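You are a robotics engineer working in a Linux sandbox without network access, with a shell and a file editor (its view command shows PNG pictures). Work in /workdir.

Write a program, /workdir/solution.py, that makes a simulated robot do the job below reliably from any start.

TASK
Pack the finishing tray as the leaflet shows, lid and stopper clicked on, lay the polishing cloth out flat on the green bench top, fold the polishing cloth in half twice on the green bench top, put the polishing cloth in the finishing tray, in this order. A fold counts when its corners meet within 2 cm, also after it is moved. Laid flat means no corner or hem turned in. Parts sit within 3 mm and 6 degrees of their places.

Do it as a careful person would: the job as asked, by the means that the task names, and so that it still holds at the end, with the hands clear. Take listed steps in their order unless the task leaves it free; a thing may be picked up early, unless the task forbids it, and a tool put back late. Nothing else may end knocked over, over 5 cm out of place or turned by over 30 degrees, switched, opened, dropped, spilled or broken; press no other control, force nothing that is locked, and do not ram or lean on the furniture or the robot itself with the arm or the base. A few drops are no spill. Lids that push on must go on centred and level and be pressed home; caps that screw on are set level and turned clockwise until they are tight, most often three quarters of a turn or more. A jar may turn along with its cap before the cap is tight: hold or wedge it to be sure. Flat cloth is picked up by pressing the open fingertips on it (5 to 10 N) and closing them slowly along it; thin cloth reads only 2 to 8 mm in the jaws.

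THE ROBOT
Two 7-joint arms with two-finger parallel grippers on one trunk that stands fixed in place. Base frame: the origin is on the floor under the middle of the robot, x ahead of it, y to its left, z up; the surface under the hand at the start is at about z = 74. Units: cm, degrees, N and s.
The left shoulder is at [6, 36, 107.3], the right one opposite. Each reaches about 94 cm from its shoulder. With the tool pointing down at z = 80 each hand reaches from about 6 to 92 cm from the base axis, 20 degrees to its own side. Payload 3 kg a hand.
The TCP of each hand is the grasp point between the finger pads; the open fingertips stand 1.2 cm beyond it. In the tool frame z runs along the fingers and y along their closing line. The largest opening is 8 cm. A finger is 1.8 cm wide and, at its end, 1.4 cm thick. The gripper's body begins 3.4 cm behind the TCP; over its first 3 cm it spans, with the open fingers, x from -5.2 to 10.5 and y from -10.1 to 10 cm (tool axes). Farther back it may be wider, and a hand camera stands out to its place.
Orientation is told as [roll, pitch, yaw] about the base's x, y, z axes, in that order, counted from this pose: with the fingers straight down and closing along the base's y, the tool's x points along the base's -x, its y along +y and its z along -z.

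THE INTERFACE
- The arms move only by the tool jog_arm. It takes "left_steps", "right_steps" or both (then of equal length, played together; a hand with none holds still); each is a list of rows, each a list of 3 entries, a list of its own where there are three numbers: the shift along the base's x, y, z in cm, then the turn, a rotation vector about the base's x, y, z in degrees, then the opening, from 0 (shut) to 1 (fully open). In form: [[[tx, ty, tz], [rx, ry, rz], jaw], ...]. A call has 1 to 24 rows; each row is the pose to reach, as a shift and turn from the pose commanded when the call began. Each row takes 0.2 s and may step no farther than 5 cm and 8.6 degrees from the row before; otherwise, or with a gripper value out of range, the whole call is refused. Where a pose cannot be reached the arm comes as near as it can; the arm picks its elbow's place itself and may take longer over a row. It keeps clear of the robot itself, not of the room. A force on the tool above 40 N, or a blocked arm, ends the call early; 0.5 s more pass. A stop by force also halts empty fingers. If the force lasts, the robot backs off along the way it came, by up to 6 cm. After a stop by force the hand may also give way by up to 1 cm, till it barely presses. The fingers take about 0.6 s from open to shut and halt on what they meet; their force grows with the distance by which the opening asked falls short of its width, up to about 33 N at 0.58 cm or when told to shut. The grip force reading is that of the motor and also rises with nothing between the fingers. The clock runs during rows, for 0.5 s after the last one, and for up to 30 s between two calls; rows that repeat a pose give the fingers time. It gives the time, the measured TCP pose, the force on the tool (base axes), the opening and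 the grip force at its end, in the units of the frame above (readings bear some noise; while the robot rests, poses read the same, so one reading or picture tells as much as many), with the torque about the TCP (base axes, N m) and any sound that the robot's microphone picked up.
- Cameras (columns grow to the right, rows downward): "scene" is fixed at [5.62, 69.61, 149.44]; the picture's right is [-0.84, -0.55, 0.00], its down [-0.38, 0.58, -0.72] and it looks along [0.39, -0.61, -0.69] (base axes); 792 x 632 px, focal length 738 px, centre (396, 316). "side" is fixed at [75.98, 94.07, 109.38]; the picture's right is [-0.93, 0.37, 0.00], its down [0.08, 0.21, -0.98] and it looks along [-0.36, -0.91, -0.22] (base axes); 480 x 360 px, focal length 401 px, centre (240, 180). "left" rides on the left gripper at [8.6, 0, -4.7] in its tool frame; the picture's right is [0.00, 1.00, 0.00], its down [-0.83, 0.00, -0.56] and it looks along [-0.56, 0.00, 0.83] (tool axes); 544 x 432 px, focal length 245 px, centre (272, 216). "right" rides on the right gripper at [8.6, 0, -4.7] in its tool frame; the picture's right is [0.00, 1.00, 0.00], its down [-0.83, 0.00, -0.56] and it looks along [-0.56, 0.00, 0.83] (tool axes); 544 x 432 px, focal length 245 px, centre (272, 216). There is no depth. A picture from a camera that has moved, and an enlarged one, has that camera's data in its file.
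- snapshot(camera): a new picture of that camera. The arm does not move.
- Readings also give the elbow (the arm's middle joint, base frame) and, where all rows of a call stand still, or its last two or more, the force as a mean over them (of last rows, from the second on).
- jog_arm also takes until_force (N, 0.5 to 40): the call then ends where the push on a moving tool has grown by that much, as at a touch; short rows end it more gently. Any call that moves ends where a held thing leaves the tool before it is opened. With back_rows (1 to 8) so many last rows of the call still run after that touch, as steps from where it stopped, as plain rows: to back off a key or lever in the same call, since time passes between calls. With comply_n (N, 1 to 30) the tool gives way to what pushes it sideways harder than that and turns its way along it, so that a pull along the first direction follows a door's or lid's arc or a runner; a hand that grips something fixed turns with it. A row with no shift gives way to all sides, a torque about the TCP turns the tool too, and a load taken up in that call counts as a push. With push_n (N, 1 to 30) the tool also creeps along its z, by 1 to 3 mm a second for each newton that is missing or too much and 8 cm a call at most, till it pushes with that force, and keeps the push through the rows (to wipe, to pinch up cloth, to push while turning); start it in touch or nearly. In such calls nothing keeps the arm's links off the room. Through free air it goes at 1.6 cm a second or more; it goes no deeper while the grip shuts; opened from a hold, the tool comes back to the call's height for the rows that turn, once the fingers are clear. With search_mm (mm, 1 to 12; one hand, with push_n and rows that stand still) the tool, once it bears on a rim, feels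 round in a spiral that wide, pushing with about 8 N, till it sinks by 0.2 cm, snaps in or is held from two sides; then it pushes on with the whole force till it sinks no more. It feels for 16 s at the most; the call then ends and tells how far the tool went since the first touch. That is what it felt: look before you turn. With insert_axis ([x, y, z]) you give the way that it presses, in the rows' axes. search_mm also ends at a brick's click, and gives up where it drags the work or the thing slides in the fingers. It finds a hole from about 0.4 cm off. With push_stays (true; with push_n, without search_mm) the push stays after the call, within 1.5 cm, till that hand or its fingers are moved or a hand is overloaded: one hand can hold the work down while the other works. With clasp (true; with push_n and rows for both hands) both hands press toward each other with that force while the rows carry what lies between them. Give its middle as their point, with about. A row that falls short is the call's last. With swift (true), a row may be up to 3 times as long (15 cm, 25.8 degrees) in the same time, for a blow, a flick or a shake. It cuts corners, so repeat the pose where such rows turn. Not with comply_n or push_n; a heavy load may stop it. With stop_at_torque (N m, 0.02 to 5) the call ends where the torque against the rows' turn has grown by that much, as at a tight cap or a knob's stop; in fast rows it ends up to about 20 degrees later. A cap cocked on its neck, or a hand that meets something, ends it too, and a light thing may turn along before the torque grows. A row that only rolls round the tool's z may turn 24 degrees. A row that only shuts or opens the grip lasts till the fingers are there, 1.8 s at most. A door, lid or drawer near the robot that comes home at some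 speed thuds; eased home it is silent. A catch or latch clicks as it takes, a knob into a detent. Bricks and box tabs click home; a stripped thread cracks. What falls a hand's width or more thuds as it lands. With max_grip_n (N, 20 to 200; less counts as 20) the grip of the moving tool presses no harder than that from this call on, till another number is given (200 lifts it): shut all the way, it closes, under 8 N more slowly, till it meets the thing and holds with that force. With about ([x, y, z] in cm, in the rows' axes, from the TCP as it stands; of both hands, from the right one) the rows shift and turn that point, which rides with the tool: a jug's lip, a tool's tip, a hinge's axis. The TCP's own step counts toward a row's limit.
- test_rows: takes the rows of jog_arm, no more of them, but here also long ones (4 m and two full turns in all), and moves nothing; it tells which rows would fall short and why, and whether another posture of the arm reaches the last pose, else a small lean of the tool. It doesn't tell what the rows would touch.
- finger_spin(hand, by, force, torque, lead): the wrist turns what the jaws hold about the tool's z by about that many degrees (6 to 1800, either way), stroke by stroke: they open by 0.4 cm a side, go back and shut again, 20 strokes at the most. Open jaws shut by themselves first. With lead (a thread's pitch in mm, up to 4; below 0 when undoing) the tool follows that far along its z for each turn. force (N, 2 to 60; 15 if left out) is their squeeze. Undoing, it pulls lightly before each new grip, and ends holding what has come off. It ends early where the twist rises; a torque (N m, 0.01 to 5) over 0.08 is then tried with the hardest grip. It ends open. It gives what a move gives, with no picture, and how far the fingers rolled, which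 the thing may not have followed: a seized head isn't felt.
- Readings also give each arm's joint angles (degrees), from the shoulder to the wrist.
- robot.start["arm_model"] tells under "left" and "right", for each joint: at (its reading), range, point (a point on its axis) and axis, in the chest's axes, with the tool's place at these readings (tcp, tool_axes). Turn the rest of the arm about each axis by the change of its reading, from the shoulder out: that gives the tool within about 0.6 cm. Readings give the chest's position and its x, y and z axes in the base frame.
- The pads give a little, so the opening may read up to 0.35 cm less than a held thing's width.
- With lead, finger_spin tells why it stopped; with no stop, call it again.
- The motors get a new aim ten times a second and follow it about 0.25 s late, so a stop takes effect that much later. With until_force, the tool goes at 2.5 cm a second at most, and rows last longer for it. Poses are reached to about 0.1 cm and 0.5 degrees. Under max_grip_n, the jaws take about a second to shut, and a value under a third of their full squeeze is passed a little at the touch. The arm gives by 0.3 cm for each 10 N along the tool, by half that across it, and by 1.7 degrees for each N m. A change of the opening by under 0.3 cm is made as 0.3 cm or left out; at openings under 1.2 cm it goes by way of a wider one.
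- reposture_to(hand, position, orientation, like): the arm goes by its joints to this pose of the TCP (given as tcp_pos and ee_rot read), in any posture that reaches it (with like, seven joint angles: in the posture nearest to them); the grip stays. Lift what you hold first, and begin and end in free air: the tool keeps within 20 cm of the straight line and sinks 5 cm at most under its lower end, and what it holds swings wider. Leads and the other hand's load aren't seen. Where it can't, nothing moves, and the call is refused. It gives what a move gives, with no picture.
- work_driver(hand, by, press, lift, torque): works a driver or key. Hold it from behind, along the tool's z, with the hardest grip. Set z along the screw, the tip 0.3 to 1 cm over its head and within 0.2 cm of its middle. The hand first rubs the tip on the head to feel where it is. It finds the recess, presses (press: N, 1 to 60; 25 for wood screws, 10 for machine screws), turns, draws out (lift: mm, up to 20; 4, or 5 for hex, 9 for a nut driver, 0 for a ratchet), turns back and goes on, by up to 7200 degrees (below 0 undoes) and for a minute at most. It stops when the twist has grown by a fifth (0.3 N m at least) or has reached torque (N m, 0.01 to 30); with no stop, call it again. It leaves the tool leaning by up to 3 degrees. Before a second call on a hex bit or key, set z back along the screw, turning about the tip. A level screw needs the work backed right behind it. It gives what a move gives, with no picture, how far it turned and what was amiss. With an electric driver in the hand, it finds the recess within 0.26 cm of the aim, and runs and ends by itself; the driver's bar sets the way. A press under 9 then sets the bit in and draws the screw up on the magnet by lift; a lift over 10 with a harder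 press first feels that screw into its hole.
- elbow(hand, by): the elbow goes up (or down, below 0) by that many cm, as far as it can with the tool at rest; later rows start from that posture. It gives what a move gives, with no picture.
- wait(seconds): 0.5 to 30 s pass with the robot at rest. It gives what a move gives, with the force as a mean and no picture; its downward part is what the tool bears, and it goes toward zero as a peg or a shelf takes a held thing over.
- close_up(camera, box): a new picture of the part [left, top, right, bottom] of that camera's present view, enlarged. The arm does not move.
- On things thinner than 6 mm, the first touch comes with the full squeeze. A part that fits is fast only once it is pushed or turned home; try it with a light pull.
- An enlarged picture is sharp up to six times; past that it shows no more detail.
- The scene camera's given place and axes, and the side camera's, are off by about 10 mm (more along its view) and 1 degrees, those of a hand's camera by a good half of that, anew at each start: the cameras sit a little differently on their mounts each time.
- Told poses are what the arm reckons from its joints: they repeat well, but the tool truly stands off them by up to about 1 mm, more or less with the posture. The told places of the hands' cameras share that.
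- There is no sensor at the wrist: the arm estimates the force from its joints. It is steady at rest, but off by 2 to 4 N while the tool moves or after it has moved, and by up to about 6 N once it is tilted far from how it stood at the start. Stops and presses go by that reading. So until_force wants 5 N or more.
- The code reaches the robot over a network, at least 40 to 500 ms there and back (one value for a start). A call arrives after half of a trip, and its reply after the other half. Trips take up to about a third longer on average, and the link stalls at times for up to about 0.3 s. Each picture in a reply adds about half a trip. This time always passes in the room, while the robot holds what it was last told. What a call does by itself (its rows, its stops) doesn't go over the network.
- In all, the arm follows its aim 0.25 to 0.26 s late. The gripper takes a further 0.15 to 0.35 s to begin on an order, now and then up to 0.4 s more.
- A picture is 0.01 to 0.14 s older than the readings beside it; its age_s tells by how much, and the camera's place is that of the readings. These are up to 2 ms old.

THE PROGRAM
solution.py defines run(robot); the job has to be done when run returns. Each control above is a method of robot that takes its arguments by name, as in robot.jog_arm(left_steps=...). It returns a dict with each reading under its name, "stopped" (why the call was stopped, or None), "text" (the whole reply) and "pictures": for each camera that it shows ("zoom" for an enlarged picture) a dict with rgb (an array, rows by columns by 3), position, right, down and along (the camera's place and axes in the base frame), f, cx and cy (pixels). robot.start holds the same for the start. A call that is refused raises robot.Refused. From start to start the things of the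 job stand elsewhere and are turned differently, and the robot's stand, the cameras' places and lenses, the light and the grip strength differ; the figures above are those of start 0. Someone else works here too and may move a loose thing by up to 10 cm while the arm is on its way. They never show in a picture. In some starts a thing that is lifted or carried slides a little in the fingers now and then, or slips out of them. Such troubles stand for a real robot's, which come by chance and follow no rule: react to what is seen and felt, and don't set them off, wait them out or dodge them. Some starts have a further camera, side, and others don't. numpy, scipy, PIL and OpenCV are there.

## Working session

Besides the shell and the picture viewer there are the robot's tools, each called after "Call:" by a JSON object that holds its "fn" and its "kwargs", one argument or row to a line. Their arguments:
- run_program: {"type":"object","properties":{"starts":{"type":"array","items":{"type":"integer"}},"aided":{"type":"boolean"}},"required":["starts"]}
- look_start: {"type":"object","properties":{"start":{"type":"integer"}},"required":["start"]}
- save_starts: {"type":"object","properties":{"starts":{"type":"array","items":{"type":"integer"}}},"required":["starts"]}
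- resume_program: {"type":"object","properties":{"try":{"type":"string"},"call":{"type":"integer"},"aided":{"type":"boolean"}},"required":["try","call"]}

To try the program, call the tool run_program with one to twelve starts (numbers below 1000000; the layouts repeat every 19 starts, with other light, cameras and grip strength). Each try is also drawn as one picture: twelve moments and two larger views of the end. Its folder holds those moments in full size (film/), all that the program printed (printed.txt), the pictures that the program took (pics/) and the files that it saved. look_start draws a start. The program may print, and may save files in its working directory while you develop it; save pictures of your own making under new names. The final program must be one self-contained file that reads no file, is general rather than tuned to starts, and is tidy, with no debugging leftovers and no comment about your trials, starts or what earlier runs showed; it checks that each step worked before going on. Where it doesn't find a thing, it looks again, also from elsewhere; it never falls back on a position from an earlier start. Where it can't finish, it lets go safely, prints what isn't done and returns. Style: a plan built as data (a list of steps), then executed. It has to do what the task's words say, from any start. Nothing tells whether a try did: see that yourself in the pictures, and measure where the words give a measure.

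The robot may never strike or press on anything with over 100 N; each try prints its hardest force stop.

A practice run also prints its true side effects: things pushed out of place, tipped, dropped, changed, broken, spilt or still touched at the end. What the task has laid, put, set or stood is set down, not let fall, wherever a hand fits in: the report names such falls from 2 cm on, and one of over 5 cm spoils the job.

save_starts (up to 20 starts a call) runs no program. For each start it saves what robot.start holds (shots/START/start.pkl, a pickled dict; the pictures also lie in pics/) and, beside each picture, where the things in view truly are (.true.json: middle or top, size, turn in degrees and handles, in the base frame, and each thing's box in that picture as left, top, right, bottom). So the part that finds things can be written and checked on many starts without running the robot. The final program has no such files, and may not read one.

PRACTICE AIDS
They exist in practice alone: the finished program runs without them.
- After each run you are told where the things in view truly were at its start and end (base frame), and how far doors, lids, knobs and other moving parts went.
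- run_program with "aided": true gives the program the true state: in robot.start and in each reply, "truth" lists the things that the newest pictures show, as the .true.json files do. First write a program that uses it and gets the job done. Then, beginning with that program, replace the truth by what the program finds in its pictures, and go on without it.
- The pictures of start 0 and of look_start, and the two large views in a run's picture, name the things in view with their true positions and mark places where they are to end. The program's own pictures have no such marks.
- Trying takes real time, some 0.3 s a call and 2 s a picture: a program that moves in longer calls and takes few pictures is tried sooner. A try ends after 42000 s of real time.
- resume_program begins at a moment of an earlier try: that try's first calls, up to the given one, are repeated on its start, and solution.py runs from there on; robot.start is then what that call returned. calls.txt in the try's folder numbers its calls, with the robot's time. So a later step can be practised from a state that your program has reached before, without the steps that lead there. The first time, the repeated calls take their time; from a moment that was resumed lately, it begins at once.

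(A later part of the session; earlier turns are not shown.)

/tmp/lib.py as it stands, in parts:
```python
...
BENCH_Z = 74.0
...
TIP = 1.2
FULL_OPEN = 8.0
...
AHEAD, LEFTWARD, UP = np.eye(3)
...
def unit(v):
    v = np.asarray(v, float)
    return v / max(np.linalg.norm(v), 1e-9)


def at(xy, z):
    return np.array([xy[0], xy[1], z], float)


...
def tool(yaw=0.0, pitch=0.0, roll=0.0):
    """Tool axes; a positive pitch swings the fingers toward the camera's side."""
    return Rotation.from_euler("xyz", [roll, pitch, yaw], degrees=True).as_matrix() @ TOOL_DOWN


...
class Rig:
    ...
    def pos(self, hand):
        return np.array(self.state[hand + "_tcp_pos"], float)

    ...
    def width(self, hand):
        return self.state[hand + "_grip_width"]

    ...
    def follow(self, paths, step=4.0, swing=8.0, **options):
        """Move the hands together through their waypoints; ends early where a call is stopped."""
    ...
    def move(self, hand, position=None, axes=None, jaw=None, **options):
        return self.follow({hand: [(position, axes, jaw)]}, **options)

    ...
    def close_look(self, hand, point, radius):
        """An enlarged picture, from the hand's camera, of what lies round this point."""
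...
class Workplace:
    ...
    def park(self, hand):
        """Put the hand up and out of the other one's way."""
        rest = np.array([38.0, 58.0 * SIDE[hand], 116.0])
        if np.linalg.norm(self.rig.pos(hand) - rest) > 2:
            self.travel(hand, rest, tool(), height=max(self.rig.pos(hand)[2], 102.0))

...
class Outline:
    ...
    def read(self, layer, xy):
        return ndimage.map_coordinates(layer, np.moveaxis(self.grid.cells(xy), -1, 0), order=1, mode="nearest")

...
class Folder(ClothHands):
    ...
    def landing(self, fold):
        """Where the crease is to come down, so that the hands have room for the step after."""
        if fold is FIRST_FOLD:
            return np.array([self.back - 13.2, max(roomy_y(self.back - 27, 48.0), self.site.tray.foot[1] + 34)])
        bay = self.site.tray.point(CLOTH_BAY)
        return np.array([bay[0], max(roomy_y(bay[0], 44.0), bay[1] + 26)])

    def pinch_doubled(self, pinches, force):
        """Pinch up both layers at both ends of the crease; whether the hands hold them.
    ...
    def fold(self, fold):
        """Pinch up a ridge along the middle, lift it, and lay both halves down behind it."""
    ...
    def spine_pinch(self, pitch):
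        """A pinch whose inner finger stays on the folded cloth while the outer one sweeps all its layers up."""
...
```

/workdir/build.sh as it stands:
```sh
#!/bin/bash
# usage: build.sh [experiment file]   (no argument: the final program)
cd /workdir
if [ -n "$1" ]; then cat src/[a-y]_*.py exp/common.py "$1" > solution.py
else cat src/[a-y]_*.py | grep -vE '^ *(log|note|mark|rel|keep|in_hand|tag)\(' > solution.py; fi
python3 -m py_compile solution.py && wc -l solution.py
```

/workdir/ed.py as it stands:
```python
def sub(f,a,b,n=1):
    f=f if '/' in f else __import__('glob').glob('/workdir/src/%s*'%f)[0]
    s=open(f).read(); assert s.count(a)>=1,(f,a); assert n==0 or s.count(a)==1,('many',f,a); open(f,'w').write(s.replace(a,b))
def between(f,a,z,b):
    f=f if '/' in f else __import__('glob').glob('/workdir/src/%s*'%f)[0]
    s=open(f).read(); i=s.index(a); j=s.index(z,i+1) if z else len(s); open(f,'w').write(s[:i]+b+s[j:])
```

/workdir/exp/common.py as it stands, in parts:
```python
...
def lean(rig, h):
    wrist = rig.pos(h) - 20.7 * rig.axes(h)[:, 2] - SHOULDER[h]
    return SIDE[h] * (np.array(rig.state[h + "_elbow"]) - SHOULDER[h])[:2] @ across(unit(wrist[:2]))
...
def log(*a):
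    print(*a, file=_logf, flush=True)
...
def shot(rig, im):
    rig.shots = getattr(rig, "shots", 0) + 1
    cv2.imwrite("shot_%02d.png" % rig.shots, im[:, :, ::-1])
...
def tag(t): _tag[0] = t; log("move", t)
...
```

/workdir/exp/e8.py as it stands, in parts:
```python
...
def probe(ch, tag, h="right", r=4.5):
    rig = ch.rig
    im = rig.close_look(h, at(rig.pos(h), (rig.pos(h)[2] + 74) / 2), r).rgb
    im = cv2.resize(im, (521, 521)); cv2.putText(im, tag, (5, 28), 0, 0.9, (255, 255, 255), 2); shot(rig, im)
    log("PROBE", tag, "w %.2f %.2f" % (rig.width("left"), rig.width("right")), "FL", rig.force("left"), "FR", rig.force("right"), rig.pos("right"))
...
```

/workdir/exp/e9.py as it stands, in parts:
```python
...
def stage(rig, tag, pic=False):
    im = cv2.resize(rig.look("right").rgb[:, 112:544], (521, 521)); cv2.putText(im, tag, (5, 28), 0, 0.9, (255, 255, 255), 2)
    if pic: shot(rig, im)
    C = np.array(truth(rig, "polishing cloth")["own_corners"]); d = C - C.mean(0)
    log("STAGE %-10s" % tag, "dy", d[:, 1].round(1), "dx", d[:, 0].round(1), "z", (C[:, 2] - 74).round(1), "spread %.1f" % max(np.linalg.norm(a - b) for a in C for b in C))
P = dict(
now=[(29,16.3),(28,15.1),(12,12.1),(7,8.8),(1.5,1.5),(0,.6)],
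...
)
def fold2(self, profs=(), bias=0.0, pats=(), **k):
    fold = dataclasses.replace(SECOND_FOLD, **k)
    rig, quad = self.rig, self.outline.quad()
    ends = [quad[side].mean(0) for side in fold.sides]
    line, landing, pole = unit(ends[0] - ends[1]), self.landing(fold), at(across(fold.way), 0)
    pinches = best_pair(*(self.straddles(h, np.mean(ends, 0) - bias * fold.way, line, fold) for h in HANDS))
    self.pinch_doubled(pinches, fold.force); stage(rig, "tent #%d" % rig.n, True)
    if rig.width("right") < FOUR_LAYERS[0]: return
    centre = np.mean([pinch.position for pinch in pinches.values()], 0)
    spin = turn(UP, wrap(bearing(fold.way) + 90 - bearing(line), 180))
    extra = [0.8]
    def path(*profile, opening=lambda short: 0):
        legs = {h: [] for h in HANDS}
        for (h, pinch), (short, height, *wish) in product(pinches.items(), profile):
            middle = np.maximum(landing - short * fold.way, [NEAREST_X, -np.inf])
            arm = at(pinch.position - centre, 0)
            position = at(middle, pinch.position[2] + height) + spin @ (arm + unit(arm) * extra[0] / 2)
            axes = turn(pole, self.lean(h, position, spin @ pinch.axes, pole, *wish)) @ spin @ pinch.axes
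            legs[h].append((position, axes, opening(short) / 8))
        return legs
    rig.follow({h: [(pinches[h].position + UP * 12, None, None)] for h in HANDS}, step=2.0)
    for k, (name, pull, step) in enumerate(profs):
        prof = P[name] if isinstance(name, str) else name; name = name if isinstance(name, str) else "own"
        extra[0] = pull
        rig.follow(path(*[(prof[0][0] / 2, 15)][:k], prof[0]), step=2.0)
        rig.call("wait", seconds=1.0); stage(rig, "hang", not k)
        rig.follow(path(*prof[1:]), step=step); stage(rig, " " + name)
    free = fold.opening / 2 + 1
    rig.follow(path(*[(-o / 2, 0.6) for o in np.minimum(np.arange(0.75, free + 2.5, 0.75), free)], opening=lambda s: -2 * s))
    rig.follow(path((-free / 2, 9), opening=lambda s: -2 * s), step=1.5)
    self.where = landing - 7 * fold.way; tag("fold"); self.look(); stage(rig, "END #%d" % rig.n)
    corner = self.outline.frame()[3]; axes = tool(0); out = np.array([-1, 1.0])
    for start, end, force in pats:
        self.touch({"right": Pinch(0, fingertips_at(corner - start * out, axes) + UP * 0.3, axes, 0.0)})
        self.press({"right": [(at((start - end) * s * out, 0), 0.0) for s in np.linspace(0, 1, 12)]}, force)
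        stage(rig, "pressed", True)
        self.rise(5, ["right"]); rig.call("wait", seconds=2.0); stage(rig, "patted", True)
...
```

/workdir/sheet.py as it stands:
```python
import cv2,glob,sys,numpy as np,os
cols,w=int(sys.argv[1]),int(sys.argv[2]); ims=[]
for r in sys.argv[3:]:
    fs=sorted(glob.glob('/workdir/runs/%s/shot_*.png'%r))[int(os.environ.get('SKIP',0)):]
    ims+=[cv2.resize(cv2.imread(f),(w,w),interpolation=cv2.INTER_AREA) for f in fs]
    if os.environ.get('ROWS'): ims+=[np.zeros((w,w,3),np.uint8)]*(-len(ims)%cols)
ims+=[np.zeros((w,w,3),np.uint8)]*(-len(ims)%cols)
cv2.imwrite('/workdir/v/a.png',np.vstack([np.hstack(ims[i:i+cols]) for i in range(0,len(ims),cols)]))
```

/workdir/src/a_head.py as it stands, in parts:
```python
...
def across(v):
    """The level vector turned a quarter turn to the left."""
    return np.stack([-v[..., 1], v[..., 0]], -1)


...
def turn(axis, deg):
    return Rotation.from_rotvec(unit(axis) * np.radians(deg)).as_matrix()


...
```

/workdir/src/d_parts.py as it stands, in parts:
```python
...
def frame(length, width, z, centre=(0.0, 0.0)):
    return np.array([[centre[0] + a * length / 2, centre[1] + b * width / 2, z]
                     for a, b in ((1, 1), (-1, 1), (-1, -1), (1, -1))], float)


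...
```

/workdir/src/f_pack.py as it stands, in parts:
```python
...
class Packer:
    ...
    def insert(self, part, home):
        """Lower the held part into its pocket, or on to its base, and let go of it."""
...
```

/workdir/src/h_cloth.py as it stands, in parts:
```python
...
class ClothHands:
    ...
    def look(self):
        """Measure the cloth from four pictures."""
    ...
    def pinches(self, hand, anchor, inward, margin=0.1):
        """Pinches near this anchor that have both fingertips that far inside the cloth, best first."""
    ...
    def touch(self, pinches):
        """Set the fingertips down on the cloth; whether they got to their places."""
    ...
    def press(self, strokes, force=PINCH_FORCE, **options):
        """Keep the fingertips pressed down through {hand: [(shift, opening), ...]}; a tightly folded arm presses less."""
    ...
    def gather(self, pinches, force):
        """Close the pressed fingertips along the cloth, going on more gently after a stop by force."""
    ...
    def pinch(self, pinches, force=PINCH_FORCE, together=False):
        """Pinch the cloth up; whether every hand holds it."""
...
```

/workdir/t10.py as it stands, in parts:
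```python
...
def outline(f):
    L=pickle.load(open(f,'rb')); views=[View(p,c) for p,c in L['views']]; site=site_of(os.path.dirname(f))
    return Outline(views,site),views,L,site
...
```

```bash
cd /workdir; for r in $(ls runs | tail -2); do echo == $r; grep -E "^STAGE [^h]|^pinched|TROUBLE|limit|TEXT|^#1[1-4] " runs/$r/log.txt | cut -c1-420; done;  python3 sheet.py 5 320 $(ls runs | tail -1)
```

```text
== 141_start3
#11  t=1078 (1s) l [57.41, -4.31, 76.99] [0, -12, 179] w4.55 F[0.1, -2.6, 0.6] e20 r [42.74, -4.03, 76.91] [0, -12, -1] w4.60 F[-0.7, 0.1, 1.3] e-6  
#12  t=1080 (2s) l [57.41, -4.3, 75.51] [0, -12, 179] w4.55 F[0.8, -1.7, 3.1] e20  
#13  t=1082 (4s) r [42.82, -3.92, 75.63] [0, -12, -1] w4.60 F[-0.1, -0.6, 4.2] e-7  
#14  t=1083 (4s) r [42.84, -3.9, 75.62] [0, -12, -1] w4.60 F[-0.9, -1.1, 6.8] e-7  
pinched 0.23 0.21
pinched 0.23 0.23
pinched 0.23 0.25
STAGE tent #29   dy [ 11.  -10.6 -11.   10.6] dx [-0.6  0.8 -0.1 -0.2] z [0.3 1.2 0.1 0.1] spread 22.1
== 142_start6
#11  t=1101 (1s) l [47.23, 4.5, 76.98] [0, -12, 179] w4.60 F[-0.6, -0.6, 0.1] e23 r [32.13, 4.76, 76.93] [0, -12, -1] w4.60 F[2.0, -0.1, -2.1] e-6  
#12  t=1102 (3s) l [47.3, 4.57, 75.55] [0, -12, 179] w4.60 F[0.4, -0.4, -0.5] e23  
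#13  t=1104 (4s) r [32.16, 4.73, 75.59] [0, -12, -1] w4.60 F[1.2, -0.7, 1.5] e-6  
#14  t=1106 (4s) r [32.22, 4.79, 75.58] [0, -12, -1] w4.60 F[1.9, 0.4, 3.9] e-6  
pinched 0.23 0.36
STAGE tent #19   dy [ 13.8  12.7 -13.  -13.4] dx [-0.5 -0.   0.4  0.2] z [0.5 1.2 1.7 0.3] spread 27.1
STAGE  now       dy [ 0.8 -0.2 -0.8  0.2] dx [-0.3  0.4 -0.3  0.2] z [1.2 1.8 0.1 0.2] spread 1.9
STAGE END #36    dy [ 0.8 -0.2 -0.9  0.1] dx [-0.2  0.3 -0.4  0.2] z [1.1 1.7 0.1 0.1] spread 2.0
STAGE pressed    dy [ 0.8 -0.2 -0.9  0.1] dx [-0.2  0.3 -0.4  0.2] z [1.1 1.7 0.1 0.1] spread 2.0
STAGE patted     dy [ 0.8 -0.2 -0.9  0.1] dx [-0.2  0.3 -0.4  0.2] z [1.1 1.7 0.1 0.1] spread 2.0
STAGE pressed    dy [ 0.8 -0.2 -0.9  0.1] dx [-0.2  0.3 -0.4  0.2] z [1.1 1.7 0.1 0.1] spread 2.0
STAGE patted     dy [ 0.8 -0.2 -0.9  0.1] dx [-0.2  0.3 -0.4  0.2] z [1.1 1.7 0.1 0.1] spread 2.0
STAGE pressed    dy [ 0.8 -0.2 -0.9  0.1] dx [-0.2  0.3 -0.4  0.2] z [1.1 1.7 0.1 0.1] spread 2.0
STAGE patted     dy [ 0.8 -0.2 -0.9  0.1] dx [-0.2  0.3 -0.4  0.2] z [1.1 1.7 0.1 0.1] spread 2.0
```

View /workdir/v/a.png

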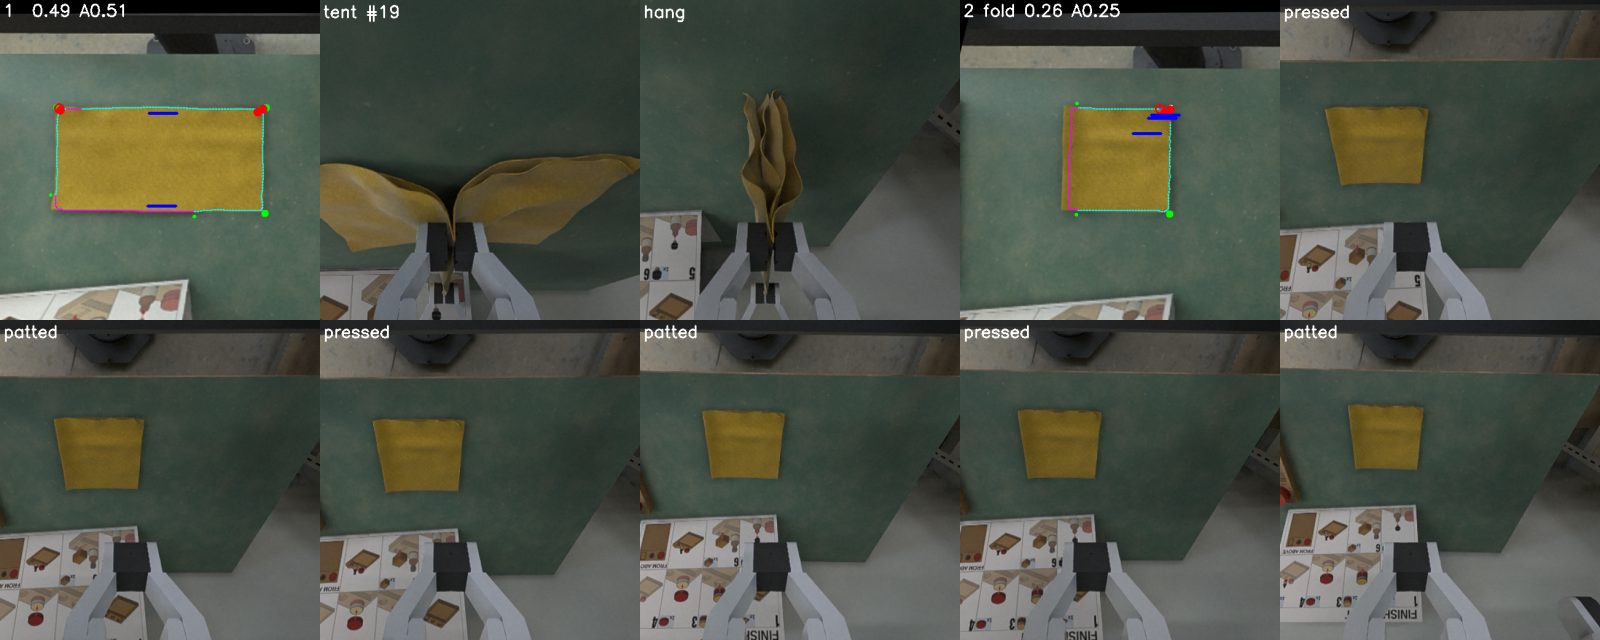

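```bash
cd /workdir && for s in 1 2 3 6 7 8; do grep -E "^CLOTH.*(fold|swept|tray).*spread" runs/134_start$s/log.txt | sed -E 's/A0.*\] //; s/open.*//' | awk 'NR!=2' | cut -c7-150; done; grep -h "STAGE hang" runs/137*/log.txt runs/139*/log.txt | awk 'NR%7==1'
```

```text
#291 look7 fold 30.8,8.4,0.1 31.0,8.0,0.7 30.8,7.0,0.1 30.9,7.4,0.1 | spread 1.4 top 1.7 
#300 swept 30.4,8.8,0.1 30.6,8.4,0.7 30.4,7.5,0.1 30.5,7.9,0.1 | spread 1.3 top 4.1 
#305 tray 30.5,-35.0,0.8 30.8,-35.1,1.2 30.5,-35.3,0.7 30.5,-35.6,0.8 | spread 0.7 top 2.1 
#422 look11 fold 39.4,11.3,0.1 39.9,12.0,0.2 40.1,12.5,0.2 40.0,12.1,0.1 | spread 1.4 top 1.9 
#431 swept 39.6,12.3,0.1 40.2,13.0,0.2 40.3,13.4,0.2 40.2,13.0,0.1 | spread 1.3 top 4.0 
#436 tray 40.6,-19.7,0.7 41.1,-19.5,0.9 41.0,-19.4,0.8 40.9,-19.4,0.7 | spread 0.6 top 2.1 
#473 look15 fold 39.7,2.7,0.3 39.5,0.9,0.0 39.7,2.2,0.1 40.0,2.7,0.2 | spread 1.9 top 1.6 
#482 swept 39.8,3.1,0.3 39.5,1.5,0.1 39.8,2.8,0.1 40.0,3.2,0.2 | spread 1.8 top 4.3 
#487 tray 41.3,-28.7,1.2 41.3,-29.3,0.7 41.2,-29.2,0.8 41.4,-28.8,0.9 | spread 0.8 top 2.0 
#546 look15 fold 30.7,8.3,1.4 31.4,7.3,1.8 30.5,6.8,0.1 31.0,7.7,0.3 | spread 2.0 top 1.8 
#555 swept 30.5,8.7,1.4 31.2,7.7,1.8 30.4,7.4,0.1 30.8,8.3,0.3 | spread 1.9 top 4.2 
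#560 tray 30.7,-29.4,1.8 31.4,-30.1,2.3 30.8,-29.9,0.7 31.0,-29.8,0.7 | spread 1.7 top 2.3 
#360 look9 fold 24.5,12.9,1.1 24.3,12.9,0.3 24.0,12.1,0.1 24.0,11.1,0.1 | spread 2.1 top 1.8 
#369 swept 24.9,13.7,1.0 24.7,13.7,0.3 24.4,13.0,0.1 24.4,12.0,0.1 | spread 2.0 top 4.2 
#374 tray 26.2,-34.4,1.9 26.1,-34.2,1.2 25.9,-34.4,1.0 26.2,-34.4,0.9 | spread 1.0 top 2.1 
#364 look11 fold 34.9,1.9,0.2 34.6,0.5,0.1 34.7,1.7,0.1 35.1,2.1,0.1 | spread 1.7 top 1.8 
#373 swept 35.0,2.6,0.2 34.7,1.4,0.1 34.8,2.5,0.1 35.2,2.9,0.2 | spread 1.6 top 4.0 
#378 tray 36.1,-39.7,0.9 36.2,-39.6,0.7 35.8,-39.6,0.8 36.2,-39.5,0.8 | spread 0.4 top 2.0 
STAGE hang       dy [-0.   1.6 -1.2 -0.3] dx [-0.2 -0.1  0.2  0. ] z [1.6 2.4 1.8 2.4] spread 2.9
STAGE hang       dy [ 1.1  1.6 -2.5 -0.2] dx [-0.2  0.2  0.1 -0. ] z [1.5 2.7 2.  1.6] spread 4.2
```

```bash
cd /workdir && cat > /tmp/e.py <<'E'
from ed import *
sub('exp/e9.py','pats=(), **k):','pats=(), drags=(), **k):')
sub('exp/e9.py','self.landing(fold), at(','self.landing(fold) + [0, 8], at(')
sub('exp/e9.py','''    corner = self.outline.frame()[3]''','''    for prof in drags:
        self.site.park("left"); self.pinch({"right": self.spine_pinch(0)}); stage(rig, "swept", True)
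        p0 = at(rig.pos("right"), BENCH_Z + TIP)
        for run, z in prof:
            rig.follow({"right": [(p0 + [0, -run, z], tool(0), None)]}, step=1.5); stage(rig, "drag %d" % run)
        end = rig.pos("right")
        rig.follow({"right": [(end - LEFTWARD * o / 2, None, o / FULL_OPEN) for o in (1, 2, 3, 3, 3)] + [(end - 1.5 * LEFTWARD + UP * 6, None, None)]}, step=1.5)
        tag("fold"); self.look(); stage(rig, "END2")
    self.site.park("left")
    corner = self.outline.frame()[3]''')
E
PYTHONPATH=. python3 /tmp/e.py
cat > variants.txt <<'E'
[("134_start1",dict(profs=[("now",.8,1.6)],drags=[[(3,4),(6,4),(9,0.8)]])),("134_start6",dict(profs=[("now",.8,1.6)],drags=[[(3,7),(5,7),(9,0.8)]],pats=[(1.5,1.5,5),(4,0.5,4),(1.0,1.0,8)]))]
E
echo 0 > variant.txt; ./build.sh exp/e9.py
```

```text
2434 solution.py
```

Call:
{"fn": "resume_program", "kwargs": {
  "try": "137_start1",
  "call": 265,
  "aided": true
}}

```text
start 1: the program ran to its end; ended at 606 s after 61 calls; force stops 0; side effects: none; picture: runs/143_start1/film.png
truly, at the start (base frame, cm): wax tin middle [41.3, 23.8, 76.0], turned 84.0 degrees; teak oil bottle middle [25.4, 25.8, 78.1], turned 57.0 degrees; cork rubbing block middle [39.0, -2.0, 75.8], turned -123.0 degrees; wax tin lid middle [26.8, 16.2, 74.6], turned -153.0 degrees; bottle stopper middle [43.8, 13.6, 75.2], turned -78.0 degrees; polishing cloth middle [61.5, 20.0, 76.1], its own corners [[58.6, 26.5, 74.1], [51.3, 20.2, 74.1], [69.9, 16.6, 74.1], [68.8, 29.0, 74.4]], 24% lying open; green bench top top [53.5, -10.0, 74.0], turned -90.0 degrees; finishing tray top [38.5, -43.0, 74.6], turned -90.0 degrees; leaflet middle [69.6, -12.4, 87.3], turned -93.0 degrees; finishing tray middle [42.0, -43.0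, 75.4], turned -90.0 degrees
truly, at the end (base frame, cm): wax tin middle [53.1, -35.4, 77.2], turned 44.0 degrees; teak oil bottle middle [53.1, -43.2, 79.3], turned 4.0 degrees; cork rubbing block middle [53.1, -50.7, 77.0], turned -90.0 degrees; wax tin lid middle [53.1, -35.4, 79.0], turned 119.0 degrees; bottle stopper middle [53.1, -43.2, 83.4], turned -111.0 degrees; polishing cloth middle [38.7, -0.6, 74.3], its own corners [[30.8, 7.8, 74.2], [31.0, 7.4, 74.6], [30.6, 6.5, 74.1], [30.7, 6.8, 74.2]], 27% lying open; green bench top top [53.5, -10.0, 74.0], turned -90.0 degrees; finishing tray top [38.5, -43.0, 74.6], turned -90.0 degrees
```

Call:
{"fn": "resume_program", "kwargs": {
  "try": "139_start6",
  "call": 519,
  "aided": true
}}

```text
start 6: the program ran to its end; ended at 1237 s after 87 calls; force stops 0; side effects: cupboard door leaflet was pushed out of place; picture: runs/144_start6/film.png
truly, at the start (base frame, cm): wax tin middle [42.0, 30.2, 76.0], turned -71.0 degrees; teak oil bottle middle [41.4, 37.8, 78.1], turned 163.0 degrees; cork rubbing block middle [36.2, 15.8, 75.8], turned 59.0 degrees; wax tin lid middle [27.3, 20.9, 74.6], turned -173.0 degrees; bottle stopper middle [34.4, -0.7, 75.2], turned -55.0 degrees; polishing cloth middle [62.4, 24.0, 75.8], its own corners [[57.7, 31.0, 74.1], [51.3, 23.1, 76.1], [71.3, 23.6, 74.1], [70.9, 31.0, 74.1]], 27% lying open; green bench top top [53.5, -5.0, 74.0], turned -90.0 degrees; finishing tray top [38.5, -38.0, 74.6], turned -90.0 degrees; leaflet middle [70.4, -11.2, 87.3], turned -85.0 degrees; finishing tray middle [42.0, -38.0, 75.4], turned -90.0 degrees
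truly, at the end (base frame, cm): wax tin middle [53.2, -31.0, 77.2], turned -5.0 degrees; teak oil bottle middle [53.2, -38.7, 79.3], turned 112.0 degrees; cork rubbing block middle [52.8, -46.2, 77.0], turned 88.0 degrees; wax tin lid middle [53.2, -31.0, 79.0], turned -173.0 degrees; bottle stopper middle [53.2, -38.7, 83.4], turned -105.0 degrees; polishing cloth middle [34.0, 2.8, 74.4], its own corners [[26.8, 11.6, 75.7], [27.4, 9.8, 75.4], [26.3, 10.4, 74.1], [27.0, 11.5, 74.5]], 25% lying open; green bench top top [53.5, -5.0, 74.0], turned -90.0 degrees; finishing tray top [38.4, -38.1, 74.6], turned -91.0 degrees; water bottle middle [41.0, 92.5, 105.4], turned 0.0 degrees; box of wood screws middle [24.0, 92.5, 97.4], turned 0.0 degrees; leaflet middle [70.4, -11.2, 87.3], turned -85.0 degrees
```

```bash
cd /workdir; for r in $(ls runs | tail -2); do echo == $r; grep -E "^STAGE [^h]|^pinched|TROUBLE|limit|TEXT" runs/$r/log.txt | cut -c1-420; done;  python3 sheet.py 6 280 $(ls runs | tail -2)
```

```text
== 143_start1
pinched 0.24 0.38
STAGE tent #19   dy [ 13.6  13.3 -13.7 -13.3] dx [-0.4 -0.4  0.4  0.3] z [0.1 0.6 0.1 0.1] spread 27.3
STAGE  now       dy [ 0.8  0.4 -0.7 -0.5] dx [ 0.   0.1 -0.2  0. ] z [0.1 0.6 0.1 0.2] spread 1.5
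STAGE END #37    dy [ 0.8  0.4 -0.7 -0.4] dx [ 0.1  0.2 -0.2 -0.1] z [0.2 0.6 0.1 0.2] spread 1.5
pinched 0.49
STAGE swept      dy [ 0.8  0.3 -0.7 -0.4] dx [ 0.   0.2 -0.2 -0.1] z [0.2 0.7 0.1 0.2] spread 1.5
STAGE drag 3     dy [ 0.8  0.3 -0.7 -0.4] dx [ 0.   0.2 -0.2 -0.1] z [0.2 0.7 0.1 0.2] spread 1.5
STAGE drag 6     dy [ 0.8  0.3 -0.7 -0.5] dx [ 0.   0.2 -0.2 -0.1] z [0.2 0.6 0.1 0.2] spread 1.4
STAGE drag 9     dy [ 0.7  0.2 -0.6 -0.4] dx [ 0.   0.2 -0.2 -0.1] z [0.2 0.6 0.1 0.2] spread 1.3
STAGE END2       dy [ 0.7  0.3 -0.6 -0.3] dx [ 0.   0.2 -0.2 -0.1] z [0.2 0.6 0.1 0.2] spread 1.3
== 144_start6
pinched 0.23 0.36
STAGE tent #19   dy [ 13.8  12.8 -13.1 -13.4] dx [-0.4  0.   0.2  0. ] z [0.6 1.2 1.7 0.3] spread 27.2
STAGE  now       dy [ 0.8 -0.2 -0.8  0.2] dx [-0.3  0.4 -0.3  0.2] z [1.2 1.7 0.1 0.1] spread 1.9
STAGE END #36    dy [ 0.8 -0.2 -0.9  0.2] dx [-0.2  0.4 -0.4  0.1] z [1.2 1.7 0.1 0.1] spread 2.1
pinched 0.29
STAGE swept      dy [ 0.9 -1.  -0.5  0.6] dx [-0.2  0.9 -0.6 -0. ] z [1.8 1.7 0.1 0.5] spread 2.2
STAGE drag 3     dy [ 1.  -1.1 -0.4  0.6] dx [-0.2  0.8 -0.6  0. ] z [1.8 1.7 0.1 0.5] spread 2.3
STAGE drag 5     dy [ 0.9 -1.1 -0.5  0.6] dx [-0.2  0.8 -0.6  0. ] z [1.8 1.7 0.1 0.5] spread 2.2
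STAGE drag 9     dy [ 0.8 -1.3 -0.3  0.8] dx [-0.   0.9 -0.7 -0. ] z [2.  1.6 0.1 0.7] spread 2.5
STAGE END2       dy [ 0.8 -1.2 -0.2  0.8] dx [-0.1  0.7 -0.7  0. ] z [1.9 1.6 0.1 0.6] spread 2.3
STAGE pressed    dy [ 1.  -1.  -0.5  0.6] dx [-0.1  0.6 -0.5 -0. ] z [0.2 0.2 0.  0.1] spread 2.1
STAGE patted     dy [ 0.8 -1.  -0.3  0.7] dx [-0.1  0.6 -0.6  0. ] z [1.7 1.4 0.1 0.5] spread 2.0
STAGE pressed    dy [ 0.9 -1.2 -0.5  0.6] dx [-0.2  0.6 -0.6  0. ] z [0.9 1.2 0.1 0.1] spread 2.3
STAGE patted     dy [ 0.8 -1.  -0.3  0.7] dx [-0.1  0.5 -0.6  0.1] z [1.8 1.4 0.1 0.5] spread 2.1
STAGE pressed    dy [ 0.9 -1.2 -0.5  0.6] dx [-0.1  0.6 -0.5  0. ] z [0.9 1.2 0.1 0.1] spread 2.2
STAGE patted     dy [ 0.8 -1.  -0.4  0.7] dx [-0.1  0.5 -0.6  0.1] z [1.7 1.4 0.1 0.5] spread 2.1
```

View /workdir/v/a.png

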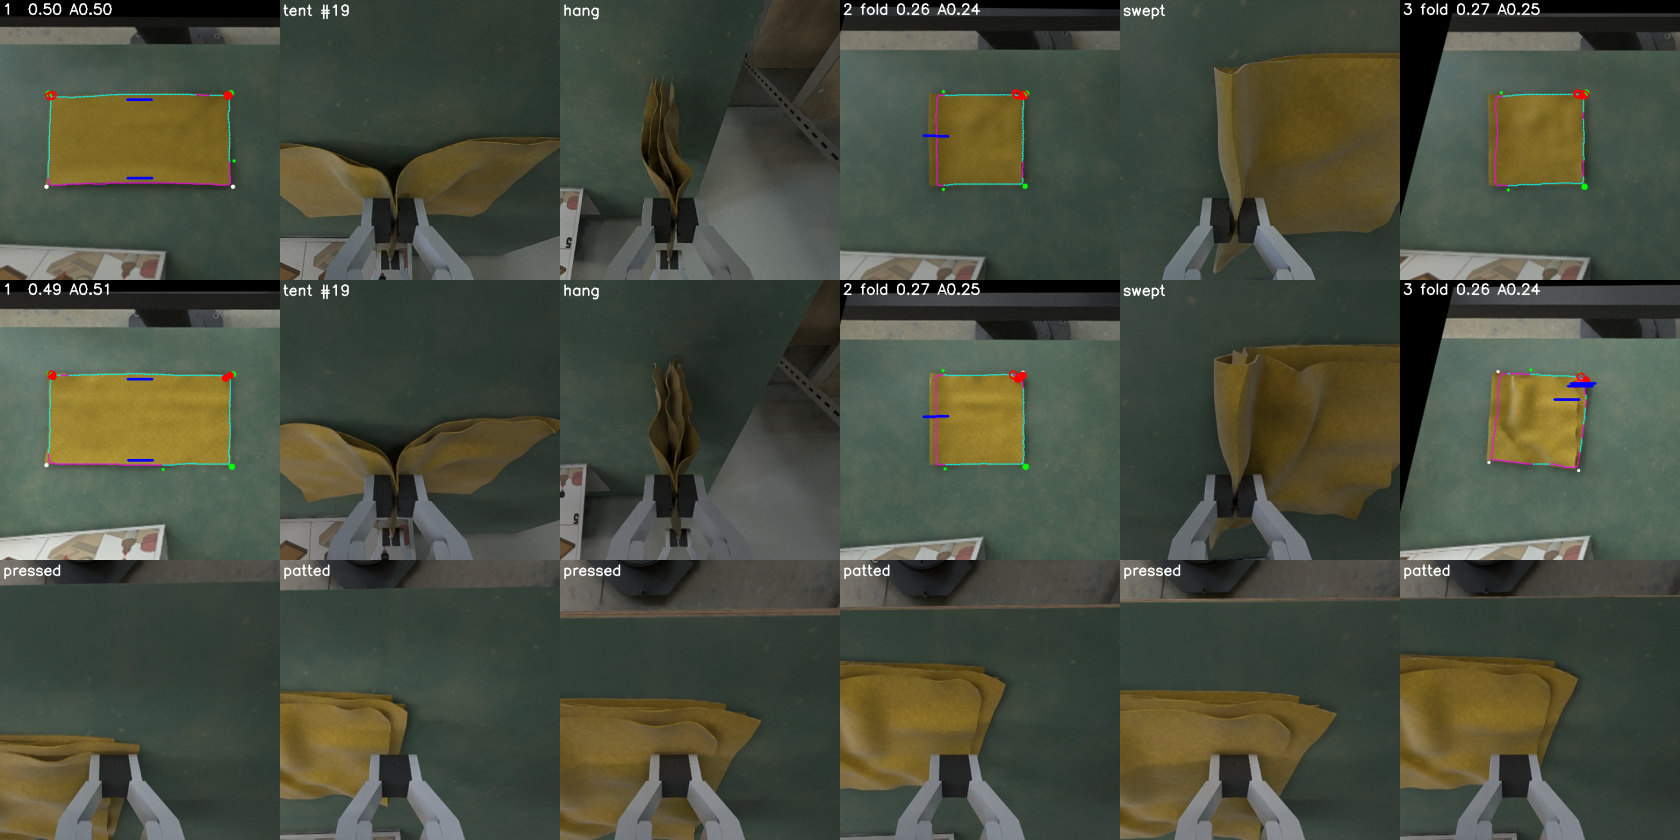

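```bash
cd /workdir && cat > /tmp/e.py <<'E'
from ed import *
sub('exp/e9.py','self.landing(fold) + [0, 8], at(','self.landing(fold) + [0, 3], at(')
sub('exp/e9.py','[(-o / 2, 0.6) for o','[(-o / 2, *prof[-1][1:]) for o')
sub('exp/e9.py','path((-free / 2, 9), ','path((-free / 2, 9, *prof[-1][2:]), ')
sub('exp/e9.py','half=[','''t40=[(29,16.3,-30),(28,14.5,-30),(21,12,-38),(8,9.5,-38),(2,5,-38),(0,3.2,-38)],
t30=[(29,16.3,-30),(28,15.1,-30),(12,12.1,-30),(7,8.8,-30),(1.5,2.5,-30),(0,1.8,-30)],
half=[''')
sub('exp/e9.py','self.lean(h, position, spin @ pinch.axes, pole, *wish)','self.lean(h, position, spin @ pinch.axes, pole, *[-w for w in wish])')
E
PYTHONPATH=. python3 /tmp/e.py
python3 - <<'E'
import sys; sys.path.insert(0,'/workdir')
exec(open('/workdir/src/a_head.py').read())
pole=at(across(-LEFTWARD[:2]),0); print(pole,(turn(pole,30)@tool())[:,2])
E
cat > variants.txt <<'E'
[("134_start1",dict(profs=[("t30",.8,1.6),("now",.8,1.6),("t40",.8,1.6)])),("134_start6",dict(profs=[("t40",.8,1.6),("now",.8,1.6),("t30",.8,1.6)]))]
E
echo 0 > variant.txt; ./build.sh exp/e9.py
```

```text
[ 1. -0.  0.] [ 0.         0.5       -0.8660254]
2436 solution.py
```

Call:
{"fn": "resume_program", "kwargs": {
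  "try": "143_start1",
  "call": 265,
  "aided": true
}}

```text
start 1: the program ran to its end; ended at 610 s after 50 calls; force stops 0; side effects: none; picture: runs/145_start1/film.png
truly, at the start (base frame, cm): wax tin middle [41.3, 23.8, 76.0], turned 84.0 degrees; teak oil bottle middle [25.4, 25.8, 78.1], turned 57.0 degrees; cork rubbing block middle [39.0, -2.0, 75.8], turned -123.0 degrees; wax tin lid middle [26.8, 16.2, 74.6], turned -153.0 degrees; bottle stopper middle [43.8, 13.6, 75.2], turned -78.0 degrees; polishing cloth middle [61.5, 20.0, 76.1], its own corners [[58.6, 26.5, 74.1], [51.3, 20.2, 74.1], [69.9, 16.6, 74.1], [68.8, 29.0, 74.4]], 24% lying open; green bench top top [53.5, -10.0, 74.0], turned -90.0 degrees; finishing tray top [38.5, -43.0, 74.6], turned -90.0 degrees; leaflet middle [69.6, -12.4, 87.3], turned -93.0 degrees; finishing tray middle [42.0, -43.0, 75.4], turned -90.0 degrees
truly, at the end (base frame, cm): wax tin middle [53.1, -35.4, 77.2], turned 44.0 degrees; teak oil bottle middle [53.1, -43.2, 79.3], turned 4.0 degrees; cork rubbing block middle [53.1, -50.7, 77.0], turned -90.0 degrees; wax tin lid middle [53.1, -35.4, 79.0], turned 119.0 degrees; bottle stopper middle [53.1, -43.2, 83.4], turned -111.0 degrees; polishing cloth middle [37.3, 3.2, 74.3], its own corners [[29.5, 11.6, 74.2], [29.7, 11.0, 74.6], [29.3, 10.1, 74.1], [29.3, 10.8, 74.2]], 26% lying open; green bench top top [53.5, -10.0, 74.0], turned -90.0 degrees; finishing tray top [38.5, -43.0, 74.6], turned -90.0 degrees
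```

Call:
{"fn": "resume_program", "kwargs": {
  "try": "144_start6",
  "call": 519,
  "aided": true
}}

```text
start 6: the program ran to its end; ended at 1185 s after 48 calls; force stops 0; side effects: cupboard door leaflet was pushed out of place; picture: runs/146_start6/film.png
truly, at the start (base frame, cm): wax tin middle [42.0, 30.2, 76.0], turned -71.0 degrees; teak oil bottle middle [41.4, 37.8, 78.1], turned 163.0 degrees; cork rubbing block middle [36.2, 15.8, 75.8], turned 59.0 degrees; wax tin lid middle [27.3, 20.9, 74.6], turned -173.0 degrees; bottle stopper middle [34.4, -0.7, 75.2], turned -55.0 degrees; polishing cloth middle [62.4, 24.0, 75.8], its own corners [[57.7, 31.0, 74.1], [51.3, 23.1, 76.1], [71.3, 23.6, 74.1], [70.9, 31.0, 74.1]], 27% lying open; green bench top top [53.5, -5.0, 74.0], turned -90.0 degrees; finishing tray top [38.5, -38.0, 74.6], turned -90.0 degrees; leaflet middle [70.4, -11.2, 87.3], turned -85.0 degrees; finishing tray middle [42.0, -38.0, 75.4], turned -90.0 degrees
truly, at the end (base frame, cm): wax tin middle [53.2, -31.0, 77.2], turned -5.0 degrees; teak oil bottle middle [53.2, -38.7, 79.3], turned 112.0 degrees; cork rubbing block middle [52.8, -46.2, 77.0], turned 88.0 degrees; wax tin lid middle [53.2, -31.0, 79.0], turned -173.0 degrees; bottle stopper middle [53.2, -38.7, 83.4], turned -105.0 degrees; polishing cloth middle [37.1, 3.7, 74.3], its own corners [[28.8, 11.6, 75.4], [29.8, 10.7, 75.8], [28.9, 10.7, 74.1], [29.1, 10.8, 74.1]], 26% lying open; green bench top top [53.5, -5.0, 74.0], turned -90.0 degrees; finishing tray top [38.4, -38.1, 74.6], turned -91.0 degrees; water bottle middle [41.0, 92.5, 105.4], turned 0.0 degrees; box of wood screws middle [24.0, 92.5, 97.4], turned 0.0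 degrees
```

```bash
cd /workdir; for r in $(ls runs | tail -2); do echo == $r; grep -E "^STAGE |^pinched|TROUBLE|limit|TEXT" runs/$r/log.txt | cut -c1-420; done
```

```text
== 145_start1
pinched 0.43 0.36
STAGE tent #20   dy [ 13.7  13.3 -13.7 -13.3] dx [-0.3 -0.3  0.3  0.2] z [0.1 0.5 0.1 0.1] spread 27.4
STAGE hang       dy [ 0.7  2.  -1.7 -1.2] dx [ 0.  -0.1  0.1 -0.1] z [1.6 2.7 1.9 2.4] spread 3.8
STAGE  t30       dy [ 0.9  0.2 -0.6 -0.5] dx [ 0.1  0.2 -0.1 -0.2] z [0.2 0.6 0.1 0.3] spread 1.5
STAGE hang       dy [ 0.1  1.5 -1.1 -0.5] dx [-0.1  0.   0.1  0. ] z [1.3 2.2 1.7 2. ] spread 2.6
STAGE  now       dy [ 0.9  0.4 -1.  -0.3] dx [-0.   0.3 -0.2 -0. ] z [0.1 0.6 0.1 0.2] spread 1.9
STAGE hang       dy [ 0.5  1.  -1.  -0.4] dx [ 0.1  0.1  0.1 -0.2] z [1.4 2.5 1.8 2.1] spread 2.1
STAGE  t40       dy [ 0.8  0.2 -0.8 -0.1] dx [ 0.1  0.2 -0.1 -0.1] z [0.2 0.6 0.1 0.2] spread 1.6
STAGE END #48    dy [ 0.7  0.1 -0.8 -0.1] dx [ 0.1  0.2 -0.1 -0.1] z [0.2 0.6 0.1 0.2] spread 1.5
== 146_start6
pinched 0.47 0.42
STAGE tent #19   dy [ 13.7  12.7 -13.1 -13.4] dx [-0.2  0.3  0.  -0.2] z [0.6 1.2 1.7 0.3] spread 27.1
STAGE hang       dy [ 1.2  1.8 -2.6 -0.3] dx [-0.2  0.3  0.2 -0.3] z [2.  3.1 1.9 2. ] spread 4.6
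STAGE  t40       dy [ 1.3  1.8 -2.5 -0.5] dx [-0.2  0.   0.3 -0.1] z [0.1 1.1 0.1 0.2] spread 4.4
STAGE hang       dy [ 1.4  1.2 -2.6 -0.1] dx [-0.4  0.3  0.2 -0. ] z [2.  2.7 1.8 1.9] spread 4.0
STAGE  now       dy [ 0.8 -0.1 -0.7 -0.1] dx [-0.6  0.5 -0.   0.2] z [1.  1.7 0.1 0.1] spread 1.8
STAGE hang       dy [ 1.2  1.2 -2.4  0.1] dx [ 0.   0.4 -0.3 -0.1] z [2.  3.1 1.8 2.2] spread 3.9
STAGE  t30       dy [ 0.7 -0.2 -0.2 -0.2] dx [-0.3  0.7 -0.2 -0. ] z [1.4 1.8 0.1 0.1] spread 1.9
STAGE END #46    dy [ 0.7 -0.2 -0.2 -0.1] dx [-0.3  0.7 -0.2 -0. ] z [1.4 1.8 0.1 0.1] spread 1.9
```

```bash
cd /workdir && cat > /tmp/e.py <<'E'
from ed import *
sub('exp/e9.py','self.landing(fold) + [0, 3], at(','self.landing(fold), at(')
sub('exp/e9.py','drags=(), **k):','drags=(), bare=None, **k):')
sub('exp/e9.py','    self.pinch_doubled(pinches, fold.force); stage','    bared(self, pinches, fold.force, **bare) if bare else self.pinch_doubled(pinches, fold.force); stage')
sub('exp/e9.py','P = dict(','''def probe(ch, tag, h="right", r=3.5):
    rig = ch.rig
    im = rig.close_look(h, at(rig.pos(h), 74.3), r).rgb
    im = cv2.resize(im, (521, 521)); cv2.putText(im, tag, (5, 28), 0, 0.9, (255, 255, 255), 2); shot(rig, im)
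    stage(rig, tag)
def bared(self, pinches, force, slide=0.6, inside=0.8, order="arc", f=4.0):
    rig, left, right = self.rig, pinches["left"], pinches["right"]
    along = unit(left.position - right.position)
    self.touch({"left": dataclasses.replace(left, position=left.position + UP * 2.5), "right": dataclasses.replace(right, position=right.position + inside * along)})
    probe(self, "before")
    self.press({"right": [(along * s, right.opening) for s in np.linspace(0, slide, 8)]}, f)
    rig.follow({"right": [(rig.pos("right") + UP * 1.0, None, None)]}, step=0.5); probe(self, "slid")
    rig.move("right", right.position + UP * 1.0)
    for h, p in pinches.items(): rig.move(h, p.position + UP * 0.05, p.axes, step=0.3, until_force=6.0)
    probe(self, "set")
    if order == "arc":
        self.press({"right": [(0.0, right.opening)]}, force, push_stays=True)
        self.gather({"left": left}, force)
        radius = np.linalg.norm(left.position - right.position) - 1.0
        rig.follow({"left": [(left.position + UP * z + along * (np.sqrt(radius ** 2 - z ** 2) - radius), None, 0.0) for z in np.linspace(0, 4.5, 8)]})
        self.gather({"right": right}, force)
    elif order == "both": self.gather(pinches, force)
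    else:
        for h in order: self.gather({h: pinches[h]}, force)
    rig.follow({"right": [(right.position + UP * 1.0, None, 0.0)] * 2}); probe(self, "got")
    log("pinched", *[rig.width(h) for h in pinches])
    rig.follow({h: [(pinch.position + UP * 4.5, None, None)] for h, pinch in pinches.items()}, step=1.0)
P = dict(''')
E
PYTHONPATH=. python3 /tmp/e.py
cat > variants.txt <<'E'
[(f,dict(profs=[("now",.8,1.6)],insets=dict(left=1.1,right=1.2),bare=dict(slide=0.7,order=o))) for f,o in (("134_start3","arc"),("134_start7","both"))]
E
echo 0 > variant.txt; ./build.sh exp/e9.py
```

```text
2463 solution.py
```

Call:
{"fn": "resume_program", "kwargs": {
  "try": "141_start3",
  "call": 446,
  "aided": true
}}

```text
start 3: the program ran to its end; ended at 1114 s after 32 calls; force stops 0; side effects: polishing cloth is still touched; picture: runs/147_start3/film.png
truly, at the start (base frame, cm): wax tin middle [41.2, 6.1, 76.0], turned 160.0 degrees; teak oil bottle middle [45.6, 40.6, 78.1], turned 82.0 degrees; cork rubbing block middle [51.9, 17.8, 75.8], turned -124.0 degrees; wax tin lid middle [42.4, 29.3, 74.6], turned 56.0 degrees; bottle stopper middle [53.4, 28.2, 75.2], turned 14.0 degrees; polishing cloth middle [76.8, 24.9, 76.0], its own corners [[70.1, 29.3, 74.1], [67.7, 19.9, 74.3], [84.4, 24.3, 74.2], [84.1, 32.9, 74.7]], 23% lying open; green bench top top [63.5, -5.0, 74.0], turned -90.0 degrees; finishing tray top [48.5, -38.0, 74.6], turned -90.0 degrees; leaflet middle [79.2, -12.7, 87.3], turned -92.0 degrees; finishing tray middle [52.0, -38.0, 75.4], turned -90.0 degrees
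truly, at the end (base frame, cm): wax tin middle [63.2, -30.4, 77.2], turned 131.0 degrees; teak oil bottle middle [63.2, -38.4, 79.3], turned 28.0 degrees; cork rubbing block middle [63.2, -45.8, 77.0], turned -90.0 degrees; wax tin lid middle [63.2, -30.4, 79.0], turned -55.0 degrees; bottle stopper middle [63.2, -38.4, 83.4], turned -16.0 degrees; polishing cloth middle [50.2, -4.7, 75.3], its own corners [[41.7, 9.1, 74.2], [42.6, -17.7, 75.1], [42.1, -19.0, 74.1], [42.2, 9.3, 74.1]], 43% lying open; green bench top top [63.5, -5.0, 74.0], turned -90.0 degrees; finishing tray top [48.5, -38.0, 74.6], turned -90.0 degrees; leaflet middle [79.2, -12.7, 87.3], turned -92.0 degrees; finishing tray middle [52.0, -38.0, 75.4], turned -90.0 degrees
```

Call:
{"fn": "resume_program", "kwargs": {
  "try": "140_start7",
  "call": 330,
  "aided": true
}}

```text
start 7: the program ran to its end; ended at 746 s after 29 calls; force stops 0; side effects: polishing cloth is still touched; picture: runs/148_start7/film.png
truly, at the start (base frame, cm): wax tin middle [29.3, -3.5, 76.0], turned -31.0 degrees; teak oil bottle middle [46.2, 30.6, 78.1], turned -26.0 degrees; cork rubbing block middle [35.7, 16.3, 75.8], turned -70.0 degrees; wax tin lid middle [26.8, 17.4, 74.6], turned 5.0 degrees; bottle stopper middle [38.8, -3.5, 75.2], turned 30.0 degrees; polishing cloth middle [60.0, 20.0, 75.9], its own corners [[54.3, 25.5, 74.1], [48.6, 17.0, 74.4], [67.7, 13.7, 74.1], [64.4, 28.4, 74.1]], 25% lying open; green bench top top [48.5, -10.0, 74.0], turned -90.0 degrees; finishing tray top [33.5, -43.0, 74.6], turned -90.0 degrees; leaflet middle [66.1, -18.1, 87.3], turned -93.0 degrees; finishing tray middle [37.0, -43.0, 75.4], turned -90.0 degrees
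truly, at the end (base frame, cm): wax tin middle [48.0, -36.0, 77.2], turned -39.0 degrees; teak oil bottle middle [47.8, -43.9, 79.3], turned -72.0 degrees; cork rubbing block middle [47.7, -51.1, 77.0], turned -92.0 degrees; wax tin lid middle [48.0, -36.0, 79.0], turned 8.0 degrees; bottle stopper middle [47.8, -43.9, 83.4], turned -6.0 degrees; polishing cloth middle [37.2, 5.6, 75.3], its own corners [[29.0, 19.0, 75.0], [29.0, 19.1, 74.1], [29.8, -8.6, 74.1], [29.9, -7.7, 74.2]], 41% lying open; green bench top top [48.5, -10.0, 74.0], turned -90.0 degrees; finishing tray top [33.2, -43.2, 74.6], turned -91.0 degrees; leaflet middle [66.1, -18.1, 87.3], turned -93.0 degrees
```

```bash
cd /workdir; for r in $(ls runs | tail -2); do echo == $r; grep -E "^STAGE [^hs]|^STAGE slid|^pinched|TROUBLE|limit|TEXT" runs/$r/log.txt | cut -c1-420; done;  python3 sheet.py 8 220 $(ls runs | tail -2)
```

```text
== 147_start3
TEXT time_s: 1078.6 left_tcp_pos: [57.4, -4.67, 78.43] left_ee_rot: [0.1, -12.1, 179.1] left_wrist_force: [0.3, -1.6, 1.2] left_torque: [0.06, -0.17, 0.02] left_grip_width: 4.55 left_grasp_force: 0.1 left_joint angles: [163.6, -99.2, -91.6, 86.4, -87.7, 92.0, -110.6] left_elbow: [38.2, 36.9, 102.01] left hand out of reach, approached as far as the arm can: row 5 (row 5: joint 1, 2 at its end (1 is at t
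STAGE before     dy [ 16.7 -16.2 -17.1  16.7] dx [-0.4  0.2 -0.1  0.2] z [0.2 1.2 0.1 0.1] spread 33.8
STAGE slid       dy [ 16.5 -16.1 -17.   16.5] dx [-0.3  0.2 -0.2  0.2] z [0.2 1.2 0.2 0.1] spread 33.5
TEXT time_s: 1090.5 left_tcp_pos: [57.3, -4.56, 76.5] left_ee_rot: [0.1, -12.1, 179.1] left_wrist_force: [-0.2, -1.7, 0.9] left_torque: [0.15, 0.11, -0.06] left_grip_width: 4.55 left_grasp_force: 0.1 left_joint angles: [163.7, -98.9, -94.2, 86.0, -87.3, 89.4, -111.0] left_elbow: [38.22, 36.88, 101.8] left hand out of reach, approached as far as the arm can: row 8 (row 8: joint 1, 2 at its end (1 is at 
STAGE got        dy [ 14.8 -14.4 -15.2  14.8] dx [-0.2  0.4 -0.1  0.1] z [0.3 1.2 0.2 0.1] spread 30.0
pinched 0.16 0.2
STAGE tent #31   dy [ 13.7 -13.1 -14.4  13.9] dx [-0.5  0.4 -0.1  0. ] z [0.2 1.1 0.1 0.1] spread 28.3
== 148_start7
STAGE before     dy [ 16.8  16.6 -17.1 -16.2] dx [-0.  -0.1  0.2 -0.1] z [0.9 0.1 0.1 0.2] spread 33.9
STAGE slid       dy [ 16.6  16.4 -17.  -16. ] dx [ 0.  -0.2  0.2 -0.1] z [0.8 0.1 0.1 0.2] spread 33.6
STAGE got        dy [ 15.   14.9 -15.3 -14.5] dx [-0.1 -0.3  0.2  0.3] z [0.9 0.1 0.1 0.2] spread 30.3
pinched 0.25 0.21
STAGE tent #28   dy [ 13.6  13.7 -14.  -13.2] dx [-0.4 -0.4  0.4  0.5] z [1.  0.1 0.1 0.2] spread 27.7
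```

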